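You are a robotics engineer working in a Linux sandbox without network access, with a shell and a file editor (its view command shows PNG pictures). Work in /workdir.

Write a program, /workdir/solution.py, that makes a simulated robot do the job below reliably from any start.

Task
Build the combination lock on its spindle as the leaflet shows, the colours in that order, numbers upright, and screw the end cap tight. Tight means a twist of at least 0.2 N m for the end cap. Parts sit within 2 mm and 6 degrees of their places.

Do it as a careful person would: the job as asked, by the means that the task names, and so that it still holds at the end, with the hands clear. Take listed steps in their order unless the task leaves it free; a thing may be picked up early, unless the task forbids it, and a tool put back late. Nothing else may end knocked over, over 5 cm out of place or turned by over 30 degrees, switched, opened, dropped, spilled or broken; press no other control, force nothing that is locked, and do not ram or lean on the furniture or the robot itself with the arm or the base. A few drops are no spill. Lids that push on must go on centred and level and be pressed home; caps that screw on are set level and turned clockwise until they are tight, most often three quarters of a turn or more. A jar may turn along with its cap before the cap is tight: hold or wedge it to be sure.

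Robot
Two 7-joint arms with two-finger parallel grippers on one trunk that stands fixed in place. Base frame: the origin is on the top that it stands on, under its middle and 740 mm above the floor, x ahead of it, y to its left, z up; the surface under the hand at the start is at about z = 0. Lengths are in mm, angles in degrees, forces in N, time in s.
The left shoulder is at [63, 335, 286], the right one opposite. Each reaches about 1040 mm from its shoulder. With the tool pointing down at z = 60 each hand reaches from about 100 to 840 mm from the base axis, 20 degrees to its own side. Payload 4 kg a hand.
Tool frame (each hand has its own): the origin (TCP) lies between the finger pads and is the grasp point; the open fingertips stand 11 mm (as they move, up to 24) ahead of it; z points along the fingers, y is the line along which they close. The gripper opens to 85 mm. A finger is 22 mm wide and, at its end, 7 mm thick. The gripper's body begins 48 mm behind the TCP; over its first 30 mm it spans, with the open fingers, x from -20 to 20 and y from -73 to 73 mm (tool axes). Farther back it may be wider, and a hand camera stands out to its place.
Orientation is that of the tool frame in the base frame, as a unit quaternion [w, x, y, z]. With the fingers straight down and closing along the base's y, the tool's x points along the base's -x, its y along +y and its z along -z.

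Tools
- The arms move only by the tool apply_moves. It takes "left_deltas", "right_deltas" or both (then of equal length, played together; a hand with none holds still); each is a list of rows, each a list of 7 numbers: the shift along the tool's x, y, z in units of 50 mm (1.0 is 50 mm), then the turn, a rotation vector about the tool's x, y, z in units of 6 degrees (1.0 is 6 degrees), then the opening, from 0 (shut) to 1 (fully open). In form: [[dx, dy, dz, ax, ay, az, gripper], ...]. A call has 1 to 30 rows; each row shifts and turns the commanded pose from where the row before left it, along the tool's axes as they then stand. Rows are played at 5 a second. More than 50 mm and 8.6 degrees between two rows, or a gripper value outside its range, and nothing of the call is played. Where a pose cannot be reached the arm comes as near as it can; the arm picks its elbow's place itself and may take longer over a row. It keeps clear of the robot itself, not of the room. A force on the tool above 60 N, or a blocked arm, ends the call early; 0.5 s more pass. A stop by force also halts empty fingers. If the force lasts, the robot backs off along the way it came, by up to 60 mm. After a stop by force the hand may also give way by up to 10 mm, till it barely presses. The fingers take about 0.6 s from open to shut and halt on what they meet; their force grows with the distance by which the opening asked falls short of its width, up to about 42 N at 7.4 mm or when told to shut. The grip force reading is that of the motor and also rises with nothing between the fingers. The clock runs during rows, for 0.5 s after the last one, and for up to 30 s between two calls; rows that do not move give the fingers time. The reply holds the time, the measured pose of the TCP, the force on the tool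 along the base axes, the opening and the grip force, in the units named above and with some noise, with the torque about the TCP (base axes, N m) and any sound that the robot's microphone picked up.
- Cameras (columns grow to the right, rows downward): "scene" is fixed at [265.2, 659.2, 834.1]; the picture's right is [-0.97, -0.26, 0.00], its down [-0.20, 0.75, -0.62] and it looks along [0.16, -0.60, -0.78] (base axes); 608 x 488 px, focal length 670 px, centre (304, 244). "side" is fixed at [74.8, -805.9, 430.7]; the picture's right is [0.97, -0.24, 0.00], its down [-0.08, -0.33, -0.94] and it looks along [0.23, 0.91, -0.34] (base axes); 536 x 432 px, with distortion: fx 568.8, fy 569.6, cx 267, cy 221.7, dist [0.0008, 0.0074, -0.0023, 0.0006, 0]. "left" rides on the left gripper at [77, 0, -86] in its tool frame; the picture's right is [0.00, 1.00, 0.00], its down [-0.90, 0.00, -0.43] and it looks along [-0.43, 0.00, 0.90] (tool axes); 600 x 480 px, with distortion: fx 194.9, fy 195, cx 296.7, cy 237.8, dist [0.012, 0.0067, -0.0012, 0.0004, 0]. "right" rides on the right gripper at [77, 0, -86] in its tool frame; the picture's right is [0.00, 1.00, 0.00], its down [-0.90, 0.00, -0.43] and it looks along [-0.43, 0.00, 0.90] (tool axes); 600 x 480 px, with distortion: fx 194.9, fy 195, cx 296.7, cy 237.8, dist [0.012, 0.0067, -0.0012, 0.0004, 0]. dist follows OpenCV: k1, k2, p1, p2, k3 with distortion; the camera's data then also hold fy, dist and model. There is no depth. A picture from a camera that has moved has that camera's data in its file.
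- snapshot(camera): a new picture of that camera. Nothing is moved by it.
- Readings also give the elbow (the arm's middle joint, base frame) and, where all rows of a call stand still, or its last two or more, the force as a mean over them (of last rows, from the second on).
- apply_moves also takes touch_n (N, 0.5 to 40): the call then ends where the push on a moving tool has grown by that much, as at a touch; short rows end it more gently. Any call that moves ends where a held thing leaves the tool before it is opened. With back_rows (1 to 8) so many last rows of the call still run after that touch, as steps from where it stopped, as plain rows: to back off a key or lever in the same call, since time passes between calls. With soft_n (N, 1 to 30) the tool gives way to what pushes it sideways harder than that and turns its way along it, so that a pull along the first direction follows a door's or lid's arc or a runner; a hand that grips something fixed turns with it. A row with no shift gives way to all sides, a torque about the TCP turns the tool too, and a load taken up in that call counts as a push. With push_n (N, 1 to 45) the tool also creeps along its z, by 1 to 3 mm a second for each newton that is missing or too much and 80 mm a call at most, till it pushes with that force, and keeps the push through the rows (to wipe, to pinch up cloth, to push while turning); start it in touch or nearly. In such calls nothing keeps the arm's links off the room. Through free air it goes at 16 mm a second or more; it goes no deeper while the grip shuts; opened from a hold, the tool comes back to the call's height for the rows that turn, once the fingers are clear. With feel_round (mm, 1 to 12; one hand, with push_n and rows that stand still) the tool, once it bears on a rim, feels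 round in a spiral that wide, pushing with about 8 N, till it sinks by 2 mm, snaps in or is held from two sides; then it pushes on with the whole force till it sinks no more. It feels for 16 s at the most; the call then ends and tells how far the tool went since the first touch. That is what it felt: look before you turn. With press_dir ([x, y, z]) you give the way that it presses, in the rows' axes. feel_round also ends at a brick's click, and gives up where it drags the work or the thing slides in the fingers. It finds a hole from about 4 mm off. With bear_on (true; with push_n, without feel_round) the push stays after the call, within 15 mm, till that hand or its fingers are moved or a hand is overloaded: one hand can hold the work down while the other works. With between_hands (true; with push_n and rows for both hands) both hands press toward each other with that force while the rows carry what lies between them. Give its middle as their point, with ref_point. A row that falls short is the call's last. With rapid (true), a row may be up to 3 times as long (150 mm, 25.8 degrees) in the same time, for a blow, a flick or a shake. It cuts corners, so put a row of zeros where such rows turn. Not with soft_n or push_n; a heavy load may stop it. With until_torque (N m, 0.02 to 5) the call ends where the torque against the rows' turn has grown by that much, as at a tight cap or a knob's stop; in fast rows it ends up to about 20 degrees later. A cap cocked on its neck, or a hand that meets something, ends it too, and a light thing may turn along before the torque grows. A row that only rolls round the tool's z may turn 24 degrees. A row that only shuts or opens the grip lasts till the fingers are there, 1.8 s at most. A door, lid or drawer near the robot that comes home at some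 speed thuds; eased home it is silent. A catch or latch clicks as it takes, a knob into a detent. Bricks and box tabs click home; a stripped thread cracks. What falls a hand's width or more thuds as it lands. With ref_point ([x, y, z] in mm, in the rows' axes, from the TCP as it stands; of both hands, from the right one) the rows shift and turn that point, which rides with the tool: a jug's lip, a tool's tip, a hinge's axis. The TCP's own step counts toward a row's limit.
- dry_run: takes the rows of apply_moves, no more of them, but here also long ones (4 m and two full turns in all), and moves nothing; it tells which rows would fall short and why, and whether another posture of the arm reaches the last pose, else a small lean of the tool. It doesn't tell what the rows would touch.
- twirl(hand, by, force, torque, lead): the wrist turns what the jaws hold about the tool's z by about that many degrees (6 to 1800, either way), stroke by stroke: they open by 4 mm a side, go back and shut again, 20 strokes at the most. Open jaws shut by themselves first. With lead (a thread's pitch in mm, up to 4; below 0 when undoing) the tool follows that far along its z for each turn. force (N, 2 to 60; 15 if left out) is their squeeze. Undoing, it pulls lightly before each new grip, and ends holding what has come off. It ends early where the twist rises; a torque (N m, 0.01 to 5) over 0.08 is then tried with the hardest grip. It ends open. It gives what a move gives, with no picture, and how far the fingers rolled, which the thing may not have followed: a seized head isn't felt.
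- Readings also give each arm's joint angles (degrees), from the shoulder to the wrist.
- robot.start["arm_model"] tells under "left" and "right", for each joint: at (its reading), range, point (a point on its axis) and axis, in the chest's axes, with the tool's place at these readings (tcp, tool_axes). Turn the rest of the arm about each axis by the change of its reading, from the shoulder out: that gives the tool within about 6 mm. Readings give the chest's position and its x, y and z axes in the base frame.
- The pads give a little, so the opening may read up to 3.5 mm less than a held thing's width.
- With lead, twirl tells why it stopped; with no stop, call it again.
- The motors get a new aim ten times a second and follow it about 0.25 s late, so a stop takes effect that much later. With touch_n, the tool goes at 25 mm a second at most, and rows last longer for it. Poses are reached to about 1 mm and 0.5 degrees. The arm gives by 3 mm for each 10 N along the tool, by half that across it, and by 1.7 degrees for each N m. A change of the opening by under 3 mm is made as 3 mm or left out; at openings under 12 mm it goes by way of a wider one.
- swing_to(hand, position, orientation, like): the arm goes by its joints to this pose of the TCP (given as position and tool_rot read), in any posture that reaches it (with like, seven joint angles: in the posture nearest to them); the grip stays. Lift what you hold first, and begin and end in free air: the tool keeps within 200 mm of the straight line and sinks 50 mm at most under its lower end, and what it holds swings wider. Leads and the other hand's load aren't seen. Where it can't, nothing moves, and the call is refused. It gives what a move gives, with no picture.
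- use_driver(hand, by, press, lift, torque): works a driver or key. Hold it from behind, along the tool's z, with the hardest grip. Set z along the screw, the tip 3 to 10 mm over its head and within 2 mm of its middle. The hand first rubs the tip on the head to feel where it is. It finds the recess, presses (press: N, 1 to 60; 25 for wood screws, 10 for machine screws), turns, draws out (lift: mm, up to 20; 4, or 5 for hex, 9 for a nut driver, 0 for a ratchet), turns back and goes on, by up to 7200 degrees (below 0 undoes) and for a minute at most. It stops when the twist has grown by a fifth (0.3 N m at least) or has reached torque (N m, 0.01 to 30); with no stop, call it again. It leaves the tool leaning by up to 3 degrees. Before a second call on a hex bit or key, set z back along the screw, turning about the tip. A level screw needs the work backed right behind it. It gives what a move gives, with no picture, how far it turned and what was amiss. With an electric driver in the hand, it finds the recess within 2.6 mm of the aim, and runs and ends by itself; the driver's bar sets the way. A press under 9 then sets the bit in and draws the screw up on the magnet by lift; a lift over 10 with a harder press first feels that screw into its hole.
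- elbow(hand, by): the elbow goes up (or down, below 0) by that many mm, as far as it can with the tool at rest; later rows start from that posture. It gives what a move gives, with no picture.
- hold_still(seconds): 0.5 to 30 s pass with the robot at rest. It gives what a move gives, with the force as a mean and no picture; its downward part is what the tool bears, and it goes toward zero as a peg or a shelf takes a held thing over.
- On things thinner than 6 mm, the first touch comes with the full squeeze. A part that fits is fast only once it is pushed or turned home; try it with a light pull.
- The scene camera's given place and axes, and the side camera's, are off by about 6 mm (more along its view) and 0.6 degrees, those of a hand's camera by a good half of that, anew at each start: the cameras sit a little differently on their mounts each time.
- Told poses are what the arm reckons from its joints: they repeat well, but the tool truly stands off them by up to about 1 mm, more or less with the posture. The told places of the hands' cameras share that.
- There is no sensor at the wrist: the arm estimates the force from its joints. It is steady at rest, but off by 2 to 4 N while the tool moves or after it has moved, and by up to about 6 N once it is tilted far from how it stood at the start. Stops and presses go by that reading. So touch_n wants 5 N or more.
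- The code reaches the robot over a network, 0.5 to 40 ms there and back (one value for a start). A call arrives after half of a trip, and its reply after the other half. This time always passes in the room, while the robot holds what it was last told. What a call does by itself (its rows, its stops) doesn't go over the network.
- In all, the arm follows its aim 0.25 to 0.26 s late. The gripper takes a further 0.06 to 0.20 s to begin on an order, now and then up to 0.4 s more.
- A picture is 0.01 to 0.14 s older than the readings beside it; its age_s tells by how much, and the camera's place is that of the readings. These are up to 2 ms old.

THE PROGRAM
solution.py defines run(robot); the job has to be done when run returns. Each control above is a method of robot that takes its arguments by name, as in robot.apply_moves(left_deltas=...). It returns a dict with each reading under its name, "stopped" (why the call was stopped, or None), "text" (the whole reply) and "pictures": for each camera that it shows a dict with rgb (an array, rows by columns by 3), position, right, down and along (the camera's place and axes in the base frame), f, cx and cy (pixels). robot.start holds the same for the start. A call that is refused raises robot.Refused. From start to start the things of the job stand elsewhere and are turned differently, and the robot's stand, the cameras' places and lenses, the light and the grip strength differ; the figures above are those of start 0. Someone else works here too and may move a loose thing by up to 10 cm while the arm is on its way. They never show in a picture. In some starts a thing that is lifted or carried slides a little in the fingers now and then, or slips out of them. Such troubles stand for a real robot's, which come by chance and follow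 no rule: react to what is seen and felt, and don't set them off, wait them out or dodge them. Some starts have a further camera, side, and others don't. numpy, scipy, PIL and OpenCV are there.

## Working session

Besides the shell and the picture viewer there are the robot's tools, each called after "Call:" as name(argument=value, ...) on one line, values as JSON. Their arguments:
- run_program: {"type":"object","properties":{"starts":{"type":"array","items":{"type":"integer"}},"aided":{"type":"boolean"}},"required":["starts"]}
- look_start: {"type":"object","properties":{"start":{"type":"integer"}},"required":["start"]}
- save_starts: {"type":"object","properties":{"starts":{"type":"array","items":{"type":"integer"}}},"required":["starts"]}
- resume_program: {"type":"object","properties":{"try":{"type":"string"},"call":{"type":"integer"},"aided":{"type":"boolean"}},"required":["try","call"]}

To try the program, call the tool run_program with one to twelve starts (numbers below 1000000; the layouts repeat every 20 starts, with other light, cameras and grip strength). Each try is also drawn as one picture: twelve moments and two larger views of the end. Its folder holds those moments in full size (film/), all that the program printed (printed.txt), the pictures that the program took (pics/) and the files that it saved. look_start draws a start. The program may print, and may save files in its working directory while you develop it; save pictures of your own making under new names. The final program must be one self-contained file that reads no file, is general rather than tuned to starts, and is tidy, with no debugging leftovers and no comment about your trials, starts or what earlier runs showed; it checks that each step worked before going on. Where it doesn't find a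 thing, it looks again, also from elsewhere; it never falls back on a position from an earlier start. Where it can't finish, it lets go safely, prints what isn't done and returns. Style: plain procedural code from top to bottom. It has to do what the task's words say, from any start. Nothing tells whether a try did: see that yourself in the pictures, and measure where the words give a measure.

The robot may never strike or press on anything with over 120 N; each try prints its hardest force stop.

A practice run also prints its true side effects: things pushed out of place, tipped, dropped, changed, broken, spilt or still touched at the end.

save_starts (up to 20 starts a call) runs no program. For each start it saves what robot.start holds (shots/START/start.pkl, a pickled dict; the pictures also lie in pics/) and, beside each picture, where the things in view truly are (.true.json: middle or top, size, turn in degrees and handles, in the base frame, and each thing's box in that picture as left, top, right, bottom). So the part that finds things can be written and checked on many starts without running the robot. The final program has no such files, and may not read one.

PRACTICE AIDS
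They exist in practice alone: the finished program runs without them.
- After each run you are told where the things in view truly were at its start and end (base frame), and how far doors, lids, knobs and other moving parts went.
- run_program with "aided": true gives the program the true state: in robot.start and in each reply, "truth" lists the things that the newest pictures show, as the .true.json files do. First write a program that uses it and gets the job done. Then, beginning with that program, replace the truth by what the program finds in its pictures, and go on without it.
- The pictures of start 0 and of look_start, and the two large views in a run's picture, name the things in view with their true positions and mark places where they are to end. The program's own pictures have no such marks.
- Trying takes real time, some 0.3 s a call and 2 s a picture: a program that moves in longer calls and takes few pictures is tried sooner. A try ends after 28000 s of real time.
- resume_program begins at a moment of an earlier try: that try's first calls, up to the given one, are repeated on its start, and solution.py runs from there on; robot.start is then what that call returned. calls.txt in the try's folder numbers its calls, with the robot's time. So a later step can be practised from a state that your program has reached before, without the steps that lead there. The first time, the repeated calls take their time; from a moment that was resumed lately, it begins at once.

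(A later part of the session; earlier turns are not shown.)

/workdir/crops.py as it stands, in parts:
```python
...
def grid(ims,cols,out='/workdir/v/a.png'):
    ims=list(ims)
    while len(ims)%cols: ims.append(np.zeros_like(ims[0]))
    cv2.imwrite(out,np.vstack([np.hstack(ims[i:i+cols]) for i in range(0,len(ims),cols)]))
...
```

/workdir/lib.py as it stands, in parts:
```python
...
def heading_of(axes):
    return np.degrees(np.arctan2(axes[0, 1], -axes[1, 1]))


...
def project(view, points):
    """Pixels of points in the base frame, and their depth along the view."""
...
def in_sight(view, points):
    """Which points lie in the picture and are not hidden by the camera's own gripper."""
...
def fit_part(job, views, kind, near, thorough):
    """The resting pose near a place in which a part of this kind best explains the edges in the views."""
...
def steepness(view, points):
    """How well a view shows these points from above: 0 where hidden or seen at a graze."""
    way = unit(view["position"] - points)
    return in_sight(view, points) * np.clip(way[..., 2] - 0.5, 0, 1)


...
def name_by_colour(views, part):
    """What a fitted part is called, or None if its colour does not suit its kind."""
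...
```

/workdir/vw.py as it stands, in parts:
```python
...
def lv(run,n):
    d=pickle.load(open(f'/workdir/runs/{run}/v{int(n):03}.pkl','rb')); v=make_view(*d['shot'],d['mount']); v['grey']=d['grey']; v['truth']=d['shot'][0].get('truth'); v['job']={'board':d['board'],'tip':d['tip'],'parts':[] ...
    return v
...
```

```bash
cd /workdir; cat src/p7_build.py t_main.py vw.py crops.py; grep -n -A14 'green' runs/018_start23/log.txt | sed -n 1,5p; grep -n '^ *6[34][0-9]\.' runs/018_start23/log.txt | cut -c1-260
```

```text
# ---------------------------------------------------------------- building the lock

def fit_tip(job, view):
    """The middle of the spindle's end face in a view from above, and how well it was matched.

    The rim of the topmost part on the spindle is matched along with it."""
    outline = tube_outline(TIP_RADIUS, 0, -0.01, 0)
    if job["top kind"]:
        outer, _, _, top = OUTLINES[job["top kind"]]
        level = job["stack top"] - SHAPES[job["top kind"]][2] / 2 + top - TIP_Z
        outline = joined(outline, tube_outline(outer, 0, level - 0.01, level))
    starts = job["tip"] + np.array([np.zeros(3)] + around(2.0) + around(4.0, 12) + around(6.0, 16))
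    centres, _, scores = align(outline, starts, [np.eye(3)] * len(starts), [view], (2, 1.5, 1.5),
                               (4, 4, 0.05, 0.5, 0.5, 0.05))
    return centres[np.argmax(scores)], scores.max()


def take_aim(job, hand, part, held):
    """Hold the part beside the spindle, with the camera over the tip, and measure both in one picture.

    Returns the pose in which the part's underside is centred on the tip, or None if that cannot be found."""
    outer, _, height = SHAPES[part["kind"]]
    lean = work_lean(job, part)
    for axes in spindle_axes(job, hand, lean)[:3]:
        beside = job["tip"] + UP * (height / 2 + 12) - level_way(heading_of(axes)) * (outer + 9 if lean else 68)
        arrived = go(job, hand, beside - axes @ held, axes)
        if not holds(job, hand, part):
            break
        if arrived:
            view = look(job, hand)
            position, axes = measured(job, hand)
            guess = dict(part, centre=view["tool"][0] + axes @ held, axis=UP)
            centre, _, score = refit(view, guess, (2, 2, 0.5, 1, 1, 1), [np.zeros(3)] + around(2.0) + around(4.5, 10))
            tip, tip_score = fit_tip(job, view)
            if min(score, tip_score) > 0.25:
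                job["tip"] = np.append(tip[:2], TIP_Z)
                return position + tip - centre + UP * height / 2, axes
    return None


def sink(job, hand, aim, axes, level):
    """Lower the held part until its underside is at this level or it meets something. Returns the level reached."""
    for _ in range(2):
        if follow(job, hand, [(aim + UP * (level - TIP_Z), axes)], step=2.5, touch_n=6) or is_empty(job, hand):
            break
    return TIP_Z + measured(job, hand)[0][2] - aim[2]


def thread(job, hand, aim, axes, start, goal, slack, nudges):
    """Slide the held part down the spindle from one level to another, trying a little to each side where it catches.

    Returns the level reached."""
    level = start
    for nudge in [np.zeros(3)] + nudges:
        here = measured(job, hand)[0]
        if here[2] < aim[2] + start - TIP_Z - 1:
            start = level + 3
            shift(job, hand, UP * 3)
        settle(job, hand, aim + nudge + UP * (start - TIP_Z), axes)
        level = sink(job, hand, aim + nudge, axes, goal)
        if level < goal + slack or is_empty(job, hand):
            break
    return level


def withdraw(job, hand, part):
    set_opening(job, hand, open_width(part))
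    shift(job, hand, UP * max(0.0, TIP_Z + 48 - measured(job, hand)[0][2]), step=15.0)


def level_on_spindle(job, hand, part, seat):
    """The level at which slanted views show the part's underside on the spindle, or None if it is not there."""
    height = SHAPES[part["kind"]][2]
    guess = dict(part, centre=np.append(job["tip"][:2], seat + height / 2), axis=UP)
    sights = [UP]
    for _ in range(3):
        view = look_closely(job, hand, guess["centre"], sights, measured(job, hand), "stack")
        sights.append(view["position"] - guess["centre"])
        across = unit(np.cross(UP, sights[-1]))
        offsets = [UP * rise + across * aside for rise in np.arange(0, TIP_Z - seat, 3) for aside in (-3, 0, 3)]
        centre, _, score = refit(view, guess, (0.7, 0.7, 4, 2, 2, 2), offsets)
        if score > 0.33 and name_by_colour([view], dict(guess, centre=centre, score=score)) == part["name"]:
            return centre[2] - height / 2
    return None


def grip_on_spindle(job, hand, part, level):
    """Take hold again of a part that hangs on the spindle above its seat. Returns its centre in the tool's axes."""
    hanging = dict(part, centre=np.append(job["tip"][:2], level + SHAPES[part["kind"]][2] / 2), axis=UP)
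    heading = heading_of(spindle_axes(job, hand, WORK_LEAN)[0])
    position, axes = grasp_pose(job, hanging, hand_points(open_width(part)), heading, WORK_LEAN, 0.0)
    if go(job, hand, position + UP * (TIP_Z + 15 - level), axes):
        if follow(job, hand, [(position, axes)], step=3.0, touch_n=8):
            set_opening(job, hand, 0.0)
    return (hanging["centre"] - position) @ axes


def fit(job, name, seat):
    """Fetch a part and slide it down the spindle onto its seat."""
    for _ in range(7):
        hand, part, held = fetch(job, name)
        lean = work_lean(job, part)
        aim = take_aim(job, hand, part, held)
        if aim is not None:
            goal = max(seat + (4.5 if name == "spacer" else 0.3), 0.0 if lean else 70.0)
            nudges = around(0.8) + around(1.6) + around(2.4, 10)
            short = thread(job, hand, *aim, TIP_Z + 8, goal, 3.0, nudges) - goal
            if short < 6 or not holds(job, hand, part):
                felt_seat = short < 3 and holds(job, hand, part)
                withdraw(job, hand, part)
                level = level_on_spindle(job, hand, part, seat)
                if felt_seat if level is None else level < seat + 5:
                    job["stack top"], job["top kind"] = seat + SHAPES[part["kind"]][2], part["kind"]
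                    return
                if level is not None:
                    held, lean = grip_on_spindle(job, hand, part, level), WORK_LEAN
        put_back(job, hand, part, held, lean)
    raise Unfinished(f"the {name} could not be put on the spindle")


def put_back(job, hand, part, held, lean):
    """After a failed attempt, lift the part off the spindle and lay it on the board, or look for it if it is lost."""
    if holds(job, hand, part):
        shift(job, hand, UP * max(15.0, TIP_Z + 48 - measured(job, hand)[0][2]), step=4.0)
    if holds(job, hand, part):
        set_down(job, hand, part, held, lean)
    else:
        withdraw(job, hand, part)
        survey(job)


def twirl(job, hand, way, **options):
    """Turn the cap one way until the wrist stops. Returns how far the fingers rolled."""
    rolled = 0.0
    for _ in range(4):
        job["reading"] = job["robot"].twirl(hand=hand, by=1800 * way, force=15, lead=THREAD_PITCH * way, **options)
        rolled += abs(job["reading"].get("fingers rolled", 0.0))
        if job["reading"]["stopped"]:
            break
    return rolled


def screw_cap(job):
    """Set the cap on the spindle's thread and turn it until it is tight."""
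    for _ in range(5):
        hand, part, held = fetch(job, "cap")
        found = take_aim(job, hand, part, held)
        if found is not None:
            aim, axes = found
            top = thread(job, hand, aim + 9 * axes[:, 1], axes, TIP_Z + 8, TIP_Z - 6, 0.0, [])
            shift(job, hand, UP * 6)
            level = thread(job, hand, aim, axes, top + 5, top - 10, 7.8, around(1.5) + around(3.0, 10))
            if level < top - 2.2 and holds(job, hand, part):
                rolled = twirl(job, hand, 1, torque=TIGHT_TORQUE)
                if "torque asked" in (job["reading"]["stopped"] or "") and rolled > 600:
                    withdraw(job, hand, part)
                    if level_on_spindle(job, hand, part, job["stack top"]) is not None:
                        return
                else:
                    twirl(job, hand, -1)
                    set_opening(job, hand, 0.0)
        put_back(job, hand, part, held, 0.0)
    raise Unfinished("the cap could not be screwed tight")


def stack_of(colours):
    """The parts in the order of the leaflet, each with the level of its seat."""
    steps, level = [], SEAT_Z
    for colour in colours:
        steps += [("hub", level), (colour, level), ("spacer", level + 12.2)]
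        level += 15.5
    return steps[:-1] + [("collar", steps[-1][1])]


def let_go(job, hand):
    """Set down whatever the hand still holds."""
    if job["grip"][hand] == 0 and not is_empty(job, hand):
        shift(job, hand, UP * (BOARD_TOP + 24 - measured(job, hand)[0][2]), step=4.0, touch_n=6)
        set_opening(job, hand, job["reading"][hand + "_opening"] + 13)
        shift(job, hand, UP * 100, step=15.0)


def run(robot):
    job = begin(robot)
    job["to fit"] = [name for name, _ in stack_of(HUES)] + ["cap"]
    try:
        while "tip" not in job and job["sweeps"] < 3:
            survey(job)
        if "tip" not in job:
            raise Unfinished("the board with the lock was not found")
        steps = stack_of(read_leaflet(job))
        job["to fit"] = [name for name, _ in steps] + ["cap"]
        for name, seat in steps:
            fit(job, name, seat)
            job["to fit"].remove(name)
        screw_cap(job)
    except (Unfinished, robot.Refused) as trouble:
        print(f"Not done: {trouble}. Still to fit: {', '.join(job['to fit'])}.")
    for hand in HANDS:
        let_go(job, hand)
        park(job, hand)
import pickle,functools,time as _time,traceback
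np.set_printoptions(precision=1,suppress=True,linewidth=220)
_S={'n':0,'depth':0,'truth':{},'calls':0}
def _f(x):
    if isinstance(x,dict):
        if 'robot' in x: return ''
        if 'rgb' in x: return 'view%s'%x.get('n')
        if 'centre' in x: return '<%s %s tilt %.0f s %.2f>'%(x.get('name'),x['centre'],angle_between(UP,x['axis']),x.get('score',0))
        if 'pose' in x: return '<plan %s %s %s direct %s ll %.0f s %.0f>'%(x['hand'],x['pose'][0],_f(x['pose'][1]),x['direct'],x['level lean'],x['score'])
        return '{..}'
    if isinstance(x,np.ndarray):
        if x.shape==(3,3): return 'h%.0f/l%.0f'%(heading_of(x),np.degrees(np.arcsin(np.clip(x[2,0],-1,1))))
        return np.array2string(x,precision=2) if x.size<7 else '..'
    if isinstance(x,(list,tuple)): return '('+', '.join(_f(a) for a in x[:17])+')' if len(x)<18 and not (len(x)>3 and isinstance(x[0],np.ndarray)) else '..'
    if isinstance(x,(float,np.floating)): return '%.2f'%x
    return str(x)
def _log(s): print('%6.1f '%_S.get('t',0)+'  '*_S['depth']+s,file=open('log.txt','a'))
def _wrap(name,pre=False,only=None):
    f=globals()[name]
    def g(*a,**k):
        if pre: _log('> '+name+' '+' '.join(_f(x) for x in a)); _S['depth']+=1
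        try: r=f(*a,**k)
        finally:
            if pre: _S['depth']-=1
        if only is None or only(r,a): _log(('< '+name if pre else name+' '+' '.join(_f(x) for x in a))+' = '+_f(r))
        return r
    globals()[name]=g
class _R:
    def __init__(s,r): s.r=r; s.start=r.start; s.Refused=r.Refused
    def __getattr__(s,n):
        def g(**k):
            r=getattr(s.r,n)(**k); _S['calls']+=1; _S['t']=r.get('time_s',_S.get('t',0))
            if n=='snapshot':
                _S['last']=r.get('truth')
                for t in _S['last'] or []:
                    key=(t['name']+str(round(t['tilt']/90)),tuple(np.round(np.array(t['centre'])/6)))
                    if key not in _S['truth'] and _S['n']>6 and t['centre'][2]<35 and not any(a[0]==key[0] and np.abs(np.subtract(a[1],key[1])).max()<2 for a in _S['truth']): _log('TRUTH new %s %s tilt %s'%(t['name'],t['centre'],t['tilt']))
                    _S['truth'][key]=1
            h=next((h for h in HANDS if h+'_deltas' in k or k.get('hand')==h),None)
            if n!='dry_run' and (r.get('stopped') or r.get('heard') or n in('twirl','swing_to')):
                _log('!! call %d %s %s: %s | %s F %s open %s %s'%(_S['calls'],n,h,(r.get('stopped') or '')[:95],np.array(r.get(f'{h}_position',0)),r.get(f'{h}_ft_force'),r.get(f'{h}_opening'),r.get('heard','')))
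                if n=='twirl': _log(str({a:b for a,b in r.items() if not a.startswith(('left','right','chest','text','pictures','truth'))})+str(r[h+'_ft_torque']))
            if n=='dry_run' and any('fall short' in key for key in r): _log('dry: '+r['text'][:260].replace('\n',' | '))
            return r
        return g
_shoot,_develop=shoot,develop
def shoot(job,hand):
    s=_shoot(job,hand); _S['n']+=1; s[0]['n']=_S['n']; s[0]['truth']=_S.get('last'); return s
def develop(job,hand,shot):
    v=_develop(job,hand,shot); v['n']=shot[0]['n']
    pickle.dump({'shot':(dict(shot[0]),)+shot[1:],'hand':hand,'mount':job['mount'][hand],'grey':v['grey'],'board':job['board'],'tip':job.get('tip')},open('v%03d.pkl'%v['n'],'wb'))
    return v
_survey=survey
def survey(job):
    _log('survey (call %d)'%_S['calls']); _survey(job); _log('  mounts %s %s tip %s'%(_f(list(job['mount'].values())),_f(list(job['mount score'].values())),job.get('tip'))); _log('  '+' '.join(_f(p) for p in job['parts']))
_fit=fit
def fit(job,name,seat):
    _log('==== %s (call %d)'%(name,_S['calls'])); return _fit(job,name,seat)
for _n in 'take set_down take_aim thread screw_cap put_back grip_on_spindle'.split(): _wrap(_n,True)
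for _n in 'read_colours uprightness is_upside_down examine refit fit_tip sink level_on_spindle'.split(): _wrap(_n)
_wrap('travel',only=lambda r,a:not r)
_wrap('fit_hub',only=lambda r,a:len(a[1])==1 and _S['depth']>0)
_wrap('plan_grasp',only=lambda r,a:len(a[2])==1)
_wrap('identify',only=lambda r,a:len(a[1])==2)
_run=run
def run(robot):
    t=_time.process_time()
    try: _run(_R(robot))
    except Exception: _log(traceback.format_exc()); raise
    print('sim',_S['t'],'cpu',round(_time.process_time()-t),'pics',_S['n'],'calls',_S['calls'])
from crops import *
import sys,re,time
def lv(run,n):
    d=pickle.load(open(f'/workdir/runs/{run}/v{int(n):03}.pkl','rb')); v=make_view(*d['shot'],d['mount']); v['grey']=d['grey']; v['truth']=d['shot'][0].get('truth'); v['job']={'board':d['board'],'tip':d['tip'],'parts':[]}; v['hand']=d['hand']; v['n']=int(n)
    return v
def overlay(v,p,half=36,scale=3,outl=None):
    im,A=crop(v,p['centre'],half,scale)
    pts,_,sh=(outl or tube_outline(*OUTLINES[p["kind"]]))(p['centre'][None],upright_frame(p['axis'])[None],v['position'])
    u,w,_=project(v,pts[sh])
    for a,b in zip(u,w): cv2.circle(im,(int(round(a*scale+A[0,2])),int(round(b*scale+A[1,2]))),0,(0,255,0),-1)
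    return im
def lab(im,t): cv2.putText(im,t,(2,12),0,.42,(0,255,255)); return im
def vec(s): return np.array(s.split(),float)
def examines(run):
    L=open(f'/workdir/runs/{run}/log.txt').read().split('\n')
    for i,l in enumerate(L):
        m=re.search(r'identify  \(view(\d+), view(\d+)\) \[(.*?)\] \((\w+)\) True',l)
        if m: yield int(m[1]),int(m[2]),vec(m[3]),m[4],l
def nearest_truth(v,c,kind):
    ts=[t for t in v['truth'] or [] if tkind(t['name'])==kind and apart(t['centre'],c)<18]
    return min(ts,key=lambda t:apart(t['centre'],c)) if ts else None
from data import *
def crop(v,c,half=36,scale=3):
    u,w,_=project(v,np.array(c,float)); M=np.float32([[scale,0,(half-u)*scale],[0,scale,(half-w)*scale]])
    return cv2.warpAffine(v['rgb'][...,::-1].copy(),M,(2*half*scale,)*2,flags=cv2.INTER_CUBIC),M
def grid(ims,cols,out='/workdir/v/a.png'):
    ims=list(ims)
    while len(ims)%cols: ims.append(np.zeros_like(ims[0]))
    cv2.imwrite(out,np.vstack([np.hstack(ims[i:i+cols]) for i in range(0,len(ims),cols)]))
if __name__=='__main__':
    ims=[]
    for run in RUNS:
        for n,t in enumerate(truth_job(run)['things']):
            k=kind_of(t['name'])
            if (20<t['tilt']<170 and k!='ring') or (k in('cap','collar') and len(ims)<8):
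                for i in (0,1):
                    im,_=crop(load(f'{run}/cl_{n:02}_{i}.pkl'),t['centre']); cv2.putText(im,f"{run[-7:]} {k} {t['tilt']}",(2,12),0,.45,(0,255,255)); ims.append(im)
    grid(ims[:40],8)
4:  44.1   <hub [230.1 253.   15. ] tilt 0 s 0.78> <green [ 150.8 -291.6    8.9] tilt 21 s 0.78> <hub [173.1 188.   15. ] tilt 0 s 0.76> <hub [169.1  89.   15. ] tilt 0 s 0.74> <red [ 379.8 -275.4   13.8] tilt 0 s 0.73> <hub [239.1 178.   15. ] tilt 0 s 0.72> <orange [ 206.3 -215.2   13.4] tilt 0 s 0.71> <collar [375.7 -49.4  14.1] tilt 0 s 0.71> <spacer [344.6   7.5  18.9] tilt 0 s 0.70> <spacer [344.1 211.7  18.5] tilt 0 s 0.70> <spacer [344.3 143.6  18.6] tilt 0 s 0.69> <spacer [344.5  75.4  18.7] tilt 0 s 0.69> <hub [285.1 -20.   15. ] tilt 0 s 0.67> <yellow [ 310.2 -304.4   13.9] tilt 0 s 0.66> <cap [ 327.1 -229.4   17.8] tilt 0 s 0.65> <blue [174.3   1.5  15.2] tilt 0 s 0.62>
5:  82.0 read_colours  view9 = (1.00, (blue, yellow, red, green, orange))
6-  82.0 ==== hub (call 48)
7- 107.5 identify  (view10, view11) [285.12 -19.97  15.  ] (hub) True = (<hub [284.1 -21.   15. ] tilt 0 s 0.77>)
8- 107.5 examine  right <hub [284.1 -21.   15. ] tilt 0 s 0.77> ([290.39 -21.38  39.29], h165/l33) = True
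179: 630.8 refit view64 <hub [233.3 -28.7  95.5] tilt 0 s 0.79> (0.70, 0.70, 4, 2, 2, 2) .. = ([233.17 -28.53  95.91], [-0. -0.  1.], 0.64)
180: 630.8 level_on_spindle  right <hub [240.1 177.   15. ] tilt 0 s 0.79> 89.50 = 89.91
181: 630.8 ==== green (call 523)
182: 644.8 identify  (view65, view66) [ 150.78 -291.63    8.86] (ring) True = ()
183: 644.8 examine  right <green [ 150.8 -291.6    8.9] tilt 21 s 0.78> ([ 158.5  -290.17   29.06], h11/l-40) = False
184: 644.8 survey (call 538)
```

```bash
cd /workdir; cat > an46.py <<'E'
from vw import *
run='018_start23'
vs=[lv(run,n) for n in (65,66)]
c=np.array([150.78,-291.63,8.86])
for v in vs: print(v['position'],v['tool'][0],heading_of(v['tool'][1]),steepness(v,c),in_sight(v,c),project(v,c)); print([t for t in v['truth'] if 'green' in t['name']])
grid([v['rgb'][...,::-1].copy() for v in vs],2)
f=fit_part(vs[0]['job'],vs,'ring',c,True); print(f,name_by_colour(vs,f))
E
python3 an46.py; sed -n 182,215p runs/018_start23/log.txt | cut -c1-400
```

```text
[ 241.98 -173.97   82.51] [ 151.88 -249.69   62.2 ] 39.82906180788698 0.0 True (np.float64(334.53162195204163), np.float64(230.343645585724), np.float64(162.93980730106074))
[{'name': 'green number ring', 'centre': [149.0, -293.0, 11.0], 'size': [37.0, 37.0, 12.0], 'yaw': -121.0, 'tilt': 20, 'foot_top_z': [-3.0, 26.0]}]
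[ 297.4  -268.05   81.51] [ 186.97 -308.68   61.03] 20.02858289413707 0.0 True (np.float64(262.89945308431254), np.float64(231.97390629614432), np.float64(162.82313023855133))
[{'name': 'green number ring', 'centre': [149.0, -293.0, 11.0], 'size': [37.0, 37.0, 12.0], 'yaw': -121.0, 'tilt': 20, 'foot_top_z': [-3.0, 26.0]}]
{'kind': 'ring', 'centre': array([ 148.76, -291.44,   11.76]), 'axis': array([-0.45, -0.01,  0.89]), 'score': np.float64(0.4886133137928429)} green
 644.8 identify  (view65, view66) [ 150.78 -291.63    8.86] (ring) True = ()
 644.8 examine  right <green [ 150.8 -291.6    8.9] tilt 21 s 0.78> ([ 158.5  -290.17   29.06], h11/l-40) = False
 644.8 survey (call 538)
 682.6   mounts ([ 2.51  0.74  4.55 -0.08  0.03  0.05], [ 0.2  -0.41 -5.13  0.    0.01 -0.13]) (0.91, 0.93) tip [233.3 -28.7 138.5]
 682.6   <hub [230.1 253.   15. ] tilt 0 s 0.79> <spacer [344.2 211.6  18.3] tilt 0 s 0.77> <orange [ 206.4 -215.1   13.9] tilt 0 s 0.75> <collar [375.7 -49.5  13.8] tilt 0 s 0.67> <cap [ 326.9 -229.4   18.1] tilt 0 s 0.62> <green [ 453.8 -406.8    5.9] tilt 0 s 0.46>
 682.6 survey (call 578)
 754.4   mounts ([ 2.51  0.74  4.55 -0.08  0.03  0.05], [ 0.2  -0.41 -5.13  0.    0.01 -0.13]) (0.91, 0.93) tip [233.3 -28.7 138.5]
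 754.4   <hub [230.1 253.   15. ] tilt 0 s 0.80> <orange [ 205.8 -215.2   13.3] tilt 0 s 0.74> <collar [376.3 -49.4  14. ] tilt 0 s 0.71> <spacer [344.1 211.3  18.9] tilt 0 s 0.69> <cap [ 326.9 -229.5   17.6] tilt 0 s 0.68> <green [ 239.1 -394.8   17.4] tilt 60 s 0.50>
 812.9 identify  (view83, view84) [ 239.12 -394.79   17.43] (ring) True = (<green [ 236.3 -403.8   18.4] tilt 89 s 0.31>)
 812.9 examine  left <green [ 236.3 -403.8   18.4] tilt 89 s 0.31> ([ 240.06 -383.49   37.06], h-95/l30) = True
 812.9 plan_grasp  <green [ 236.3 -403.8   18.4] tilt 89 s 0.31> (left) = None
 812.9 survey (call 642)
 856.2   mounts ([ 2.51  0.74  4.55 -0.08  0.03  0.05], [ 0.2  -0.41 -5.13  0.    0.01 -0.13]) (0.91, 0.93) tip [233.3 -28.7 138.5]
 856.2   <hub [230.1 253.   15. ] tilt 0 s 0.78> <orange [ 206.2 -215.    13.6] tilt 0 s 0.70> <spacer [343.9 211.7  18.7] tilt 0 s 0.68> <collar [376.3 -49.4  13.9] tilt 0 s 0.67> <cap [ 327.1 -229.3   18. ] tilt 0 s 0.65> <green [ 405.2 -399.2   18.1] tilt 82 s 0.48>
 856.2 survey (call 685)
 921.9   mounts ([ 2.51  0.74  4.55 -0.08  0.03  0.05], [ 0.2  -0.41 -5.13  0.    0.01 -0.13]) (0.91, 0.93) tip [233.3 -28.7 138.5]
 921.9   <hub [230.1 253.   15. ] tilt 0 s 0.78> <orange [ 206.3 -215.2   13.8] tilt 0 s 0.78> <spacer [344.2 211.7  18.1] tilt 0 s 0.77> <collar [375.7 -49.5  14. ] tilt 0 s 0.69> <cap [ 326.8 -229.4   18. ] tilt 0 s 0.65> <green [ 451.6 -397.5   17.1] tilt 79 s 0.46>
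 921.9 survey (call 724)
 991.0   mounts ([ 2.51  0.74  4.55 -0.08  0.03  0.05], [ 0.2  -0.41 -5.13  0.    0.01 -0.13]) (0.91, 0.93) tip [233.3 -28.7 138.5]
 991.0   <hub [230.1 253.   15. ] tilt 0 s 0.80> <orange [ 205.9 -215.4   13.2] tilt 0 s 0.71> <collar [376.1 -49.3  14.2] tilt 0 s 0.71> <spacer [344.2 211.5  18.6] tilt 0 s 0.69> <cap [ 327.2 -229.7   17.7] tilt 0 s 0.68> <green [ 237.1 -394.5   17.2] tilt 61 s 0.52>
1035.5 dry: right hand would fall short: row 5, 6, 7, 8 (row 5: joint 4 at its end (1 is at the shoulder); short by 24.0 mm and 9.0 degrees; another posture of the arm reaches the last pose)
1035.5 travel  right [ 198.53 -348.4    45.33] h-80/l50 = False
1040.5 !! call 778 swing_to right:  | [ 198.2 -348.3  350.1] F [1.1, 1.3, 2.2] open 50.4 
1040.5 dry: right hand would fall short: row 9 (row 9: joint 4, 7 at its end (1 is at the shoulder); short by 72.0 mm and 23.0 degrees; another posture of the arm reaches the last pose)
1040.5 travel  right [ 198.53 -348.4    45.33] h-80/l50 = False
1045.0 identify  (view109, view110) [ 237.13 -394.54   17.24] (ring) True = (<green [ 232.2 -404.3   15.5] tilt 87 s 0.33>)
1045.0 examine  right <green [ 232.2 -404.3   15.5] tilt 93 s 0.33> ([ 237.19 -385.9    36.08], h-90/l32) = True
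1045.0 plan_grasp  <green [ 232.2 -404.3   15.5] tilt 93 s 0.33> (right) = None
1045.0 survey (call 784)
1084.5   mounts ([ 2.51  0.74  4.55 -0.08  0.03  0.05], [ 0.2  -0.41 -5.13  0.    0.01 -0.13]) (0.91, 0.93) tip [233.3 -28.7 138.5]
1084.5   <hub [230.1 253.   15. ] tilt 0 s 0.78> <orange [ 206.1 -215.2   13.3] tilt 0 s 0.71> <spacer [344.  211.5  18.7] tilt 0 s 0.70> <collar [375.7 -49.3  13.9] tilt 0 s 0.67> <cap [ 327.2 -229.5   17.8] tilt 0 s 0.66> <green [ 449.8 -396.9   19.6] tilt 79 s 0.47>
1084.5 survey (call 822)
1149.0   mounts ([ 2.51  0.74  4.55 -0.08  0.03  0.05], [ 0.2  -0.41 -5.13  0.    0.01 -0.13]) (0.91, 0.93) tip [233.3 -28.7 138.5]
1149.0   <hub [231.1 253.   15. ] tilt 0 s 0.77> <orange [ 206.3 -215.2   13.8] tilt 0 s 0.77> <spacer [344.  211.5  18.5] tilt 0 s 0.75> <collar [375.9 -49.6  14.1] tilt 0 s 0.66> <cap [ 326.9 -229.5   18. ] tilt 0 s 0.65> <green [ 452.2 -402.9   18.5] tilt 47 s 0.47>
```

View /workdir/v/a.png

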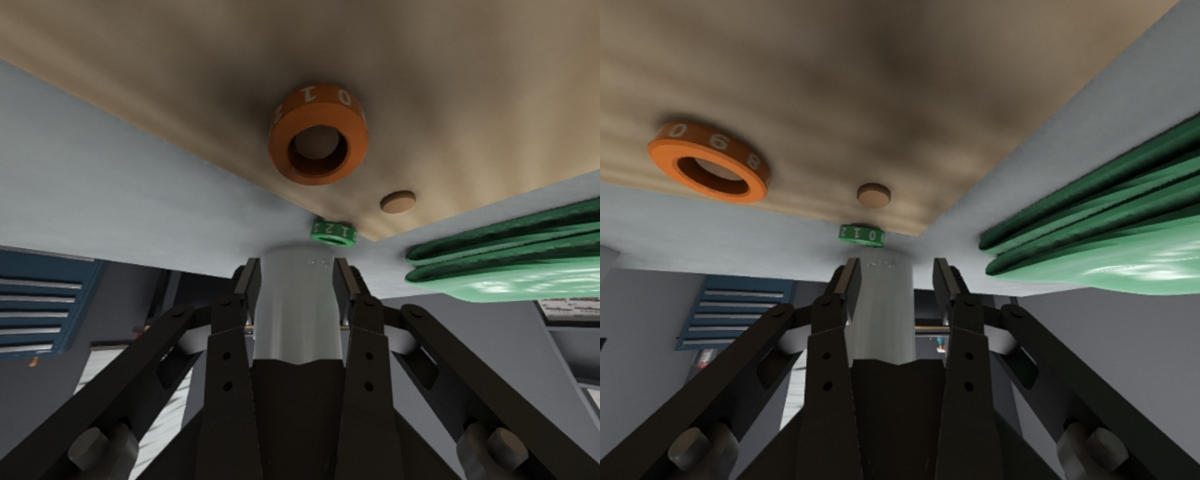

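```bash
cd /workdir; cat sim.py data.py ed.py build.py; cat an43.py; cat an44.py
```

```text
from vw import *
import json,glob
def layout(i):
    seen={}
    for f in glob.glob(f'/workdir/shots/{i}/pics/*.true.json'):
        for t in json.load(open(f))['things']:
            seen[(t['name'],tuple(t.get('centre',t.get('top',[]))))]=t
    d=pickle.load(open(f'/workdir/shots/{i}/start.pkl','rb'))
    class R: start=d
    job=begin(R)
    sp=[t for t in seen.values() if 'spacer' in t['name']]
    c=np.array([t['centre'] for t in sp]); tip=np.array([np.median(c[:,0])-110,c[:,1].min()-36,TIP_Z])
    job['tip']=tip; job['board']={'middle':tip[:2]+[55,0],'axes':np.eye(2),'half':np.array([131.,312])}
    for t in seen.values():
        k=tkind(t['name'])
        if k not in SHAPES: continue
        c=np.array(t['centre'],float); tilt=t['tilt']; tilt=min(tilt,180-tilt)
        loc=c[:2]-job['board']['middle']; e=np.abs(loc)-job['board']['half']
        way=np.array([np.sign(loc[0]),0,0]) if e[0]>e[1] else np.array([0,np.sign(loc[1]),0])
        ax=UP if tilt<9 else np.cos(np.radians(tilt))*UP+np.sin(np.radians(tilt))*way
        job['parts'].append({'kind':k,'name':t['name'].split()[0] if k=='ring' else k,'centre':c,'axis':ax,'score':.8})
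    return job
def show(job,p):
    t=time.time(); pl=plan_grasp(job,p,HANDS)
    if pl is None: return f"{p['name']:7}{p['centre']} T{tilt_of(p['axis']):.0f} NONE"
    pos,ax=pl['pose']
    return f"{p['name']:7}{p['centre']} T{tilt_of(p['axis']):.0f} s {pl['score']:.0f} {pl['hand']} h{heading_of(ax):.0f} l{np.degrees(np.arcsin(ax[2,0])):.0f} cover {pad_cover(p,pos,ax):.1f} direct {pl['direct']} lee {leeway(job,pl['hand'],pos,ax):.0f} room {room_to_spindle(job,pos,ax,open_width(p)):.0f} ll {pl['level lean']:.0f} t {time.time()-t:.1f}"
if __name__=='__main__':
    np.set_printoptions(precision=0,suppress=True)
    for i in map(int,sys.argv[1:]) if sys.argv[1:] else range(20):
        job=layout(i); print('layout',i,job['tip'])
        for p in job['parts']:
            s=show(job,p)
            if "NONE" in s or float(s.split(' s ')[1].split()[0])<28 or "NONE" in s: print('   ',s)
import glob,pickle,numpy as np,os
import lib
from lib import *
np.set_printoptions(precision=2,suppress=True,linewidth=200)
def tkind(n): return next(k for k,w in [('hub','hub'),('spacer','spacer'),('ring','number'),('collar','collar'),('cap','cap')] if w in n)
def name_of(n): return n.split()[0] if 'number' in n else tkind(n)
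RUNS=sorted(r for r in glob.glob('/workdir/runs/0*') if os.path.exists(r+'/sv_left0.pkl'))
def load(f,mounts=None):
    p,r,t=pickle.load(open(f,'rb'))
    h=min(HANDS,key=lambda h:np.linalg.norm(np.array(r[h+'_position'])-p['position']))
    v=make_view(p,measured({'reading':r},h),r[h+'_opening'],np.zeros(6) if mounts is None else mounts[h]); v['hand']=h; v['truth']=t; v['reading']=r; v['file']=f
    return v
def truth_job(run):
    things={}
    for f in sorted(glob.glob(run+'/sv_*.pkl')):
        for t in pickle.load(open(f,'rb'))[2]: things[(t['name'],tuple(t['centre']))]=t
    things=sorted(things.values(),key=lambda t:t['centre'][1])
    sp=sorted([t['centre'] for t in things if 'spacer' in t['name'] and t['centre'][2]>17],key=lambda c:c[1])[0]
    S=np.array([sp[0]-110,sp[1]-36.3,138.5])
    return {'tip':S,'board':{'middle':S[:2]+[55,0],'axes':np.eye(2),'half':np.array([131,312.])},'things':things}
def sub(f,a,b,n=1):
    f='/workdir/'+f; s=open(f).read(); assert s.count(a)>=1,(f,a); open(f,'w').write(s.replace(a,b) if n==0 else s.replace(a,b,n))
def block(f,a,b,new):
    f='/workdir/'+f; s=open(f).read(); i=s.index(a); j=s.index(b,i) if b else len(s); open(f,'w').write(s[:i]+new+s[j:])
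import sys,glob
# build.py [extra files...] -> solution.py (all src/p*.py) ; lib.py always gets src/p*.py
src=''.join(open(f).read() for f in sorted(glob.glob('/workdir/src/p*.py')))
open('/workdir/lib.py','w').write(src)
if len(sys.argv)>1:
    extra=''.join('\n\n'+open(f).read() for f in sys.argv[1:] if f!='final')
    open('/workdir/solution.py','w').write(src.rstrip('\n')+'\n'+extra)
from vw import *
def surveys(run):
    # groups of 8 consecutive views with the open hand high up
    import os
    ns=sorted(int(f[1:4]) for f in os.listdir(f'runs/{run}') if re.match(r'v\d+\.pkl',f)); out=[];cur=[]
    for n in ns:
        d=pickle.load(open(f'runs/{run}/v{n:03}.pkl','rb'))
        if d['shot'][2]>80 and abs(d['shot'][0]['position'][2]-300)<8: cur.append(n)
        else: cur=[]
        if len(cur)==8: out.append(cur); cur=[]
    return out
def setup(run,ns):
    vs=[lv(run,n) for n in ns]
    things={(t['name'],tuple(t['centre'])):t for v in vs for t in v['truth'] or []}
    things=[t for t in things.values() if any(w in t['name'] for w in ('hub','ring','collar','cap')) and 'centre' in t]
    job={'board':vs[0]['job']['board'],'refuted':[],'parts':[],'arm':{h:{'shoulder':np.array([63,335*SIDE[h],286])} for h in HANDS}}
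    job['tip']=vs[0]['job']['tip'] if vs[0]['job']['tip'] is not None else find_spindle(job,vs)
    return vs,things,job
if __name__=='__main__':
  for run,k in (('017_start12',2),('017_start12',3),('017_start12',4),('017_start13',1),('012_start8',0)):
    S=surveys(run)
    if k>=len(S): continue
    vs,things,job=setup(run,S[k])
    middle, half = job["board"]["middle"], job["board"]["half"]
    grid_ = plan_grid(middle - half - [130, 130], middle + half + [70, 130], BOARD_TOP + 6)
    odd = oddness(vs, grid_) * (terrain(dict(job, parts=[]), grid_) < 60)
    small, large = blobs(odd, grid_, 12.0, 40), blobs(odd, grid_, 19.0, 40)
    free=lambda B:[b for b in B if all(apart(b,t['centre'])>16 for t in things if t['tilt']<60)]
    small,large=free(small),free(large); print(run,k,len(small),len(large))
    for t in things:
        if t['tilt']>60:
            for nm,B in (('small',small),('large',large)):
                for i,b in enumerate(B):
                    if apart(b,t['centre'])<22:
                        t0=time.time(); f=identify(job,vs,b,[tkind(t['name'])],True)
                        print('  ',t['name'],t['centre'],nm,i,b,[(x['centre'],round(angle_between(UP,x['axis'])),round(x['score'],2)) for x in f],round(time.time()-t0,1))
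from an41 import *
import os
runs=[r for r in sorted(os.listdir('runs')) if r>='012' and os.path.exists(f'runs/{r}/log.txt')][int(sys.argv[1])::2]
R={}
for run,vs,c,kind,t in cases(runs,lambda t,k:True):
    if apart(vs[0]['position'],c)>250: continue
    f=identify(vs[0]['job'],vs,c,[kind],True)
    if not f: print(run,vs[0]['n'],kind,'none',t['centre'],c); continue
    p=f[0]; e=p['centre']-t['centre']; T=angle_between(UP,p['axis']); dt=abs(T-t['tilt']) if kind=='cap' else abs(min(T,180-T)-min(t['tilt'],180-t['tilt']))
    R.setdefault(kind,[]).append(p['score'])
    if p['score']<.42 or np.hypot(*e[:2])>3.5 or dt>10 or p['name']!=name_of(t['name']): print(run,vs[0]['n'],p['name'],'true T',t['tilt'],'s %.2f'%p['score'],e,'T%.0f'%T,'from',c-t['centre'])
for k,v in R.items(): print(k,len(v),np.sort(v)[:8],np.median(v))
```

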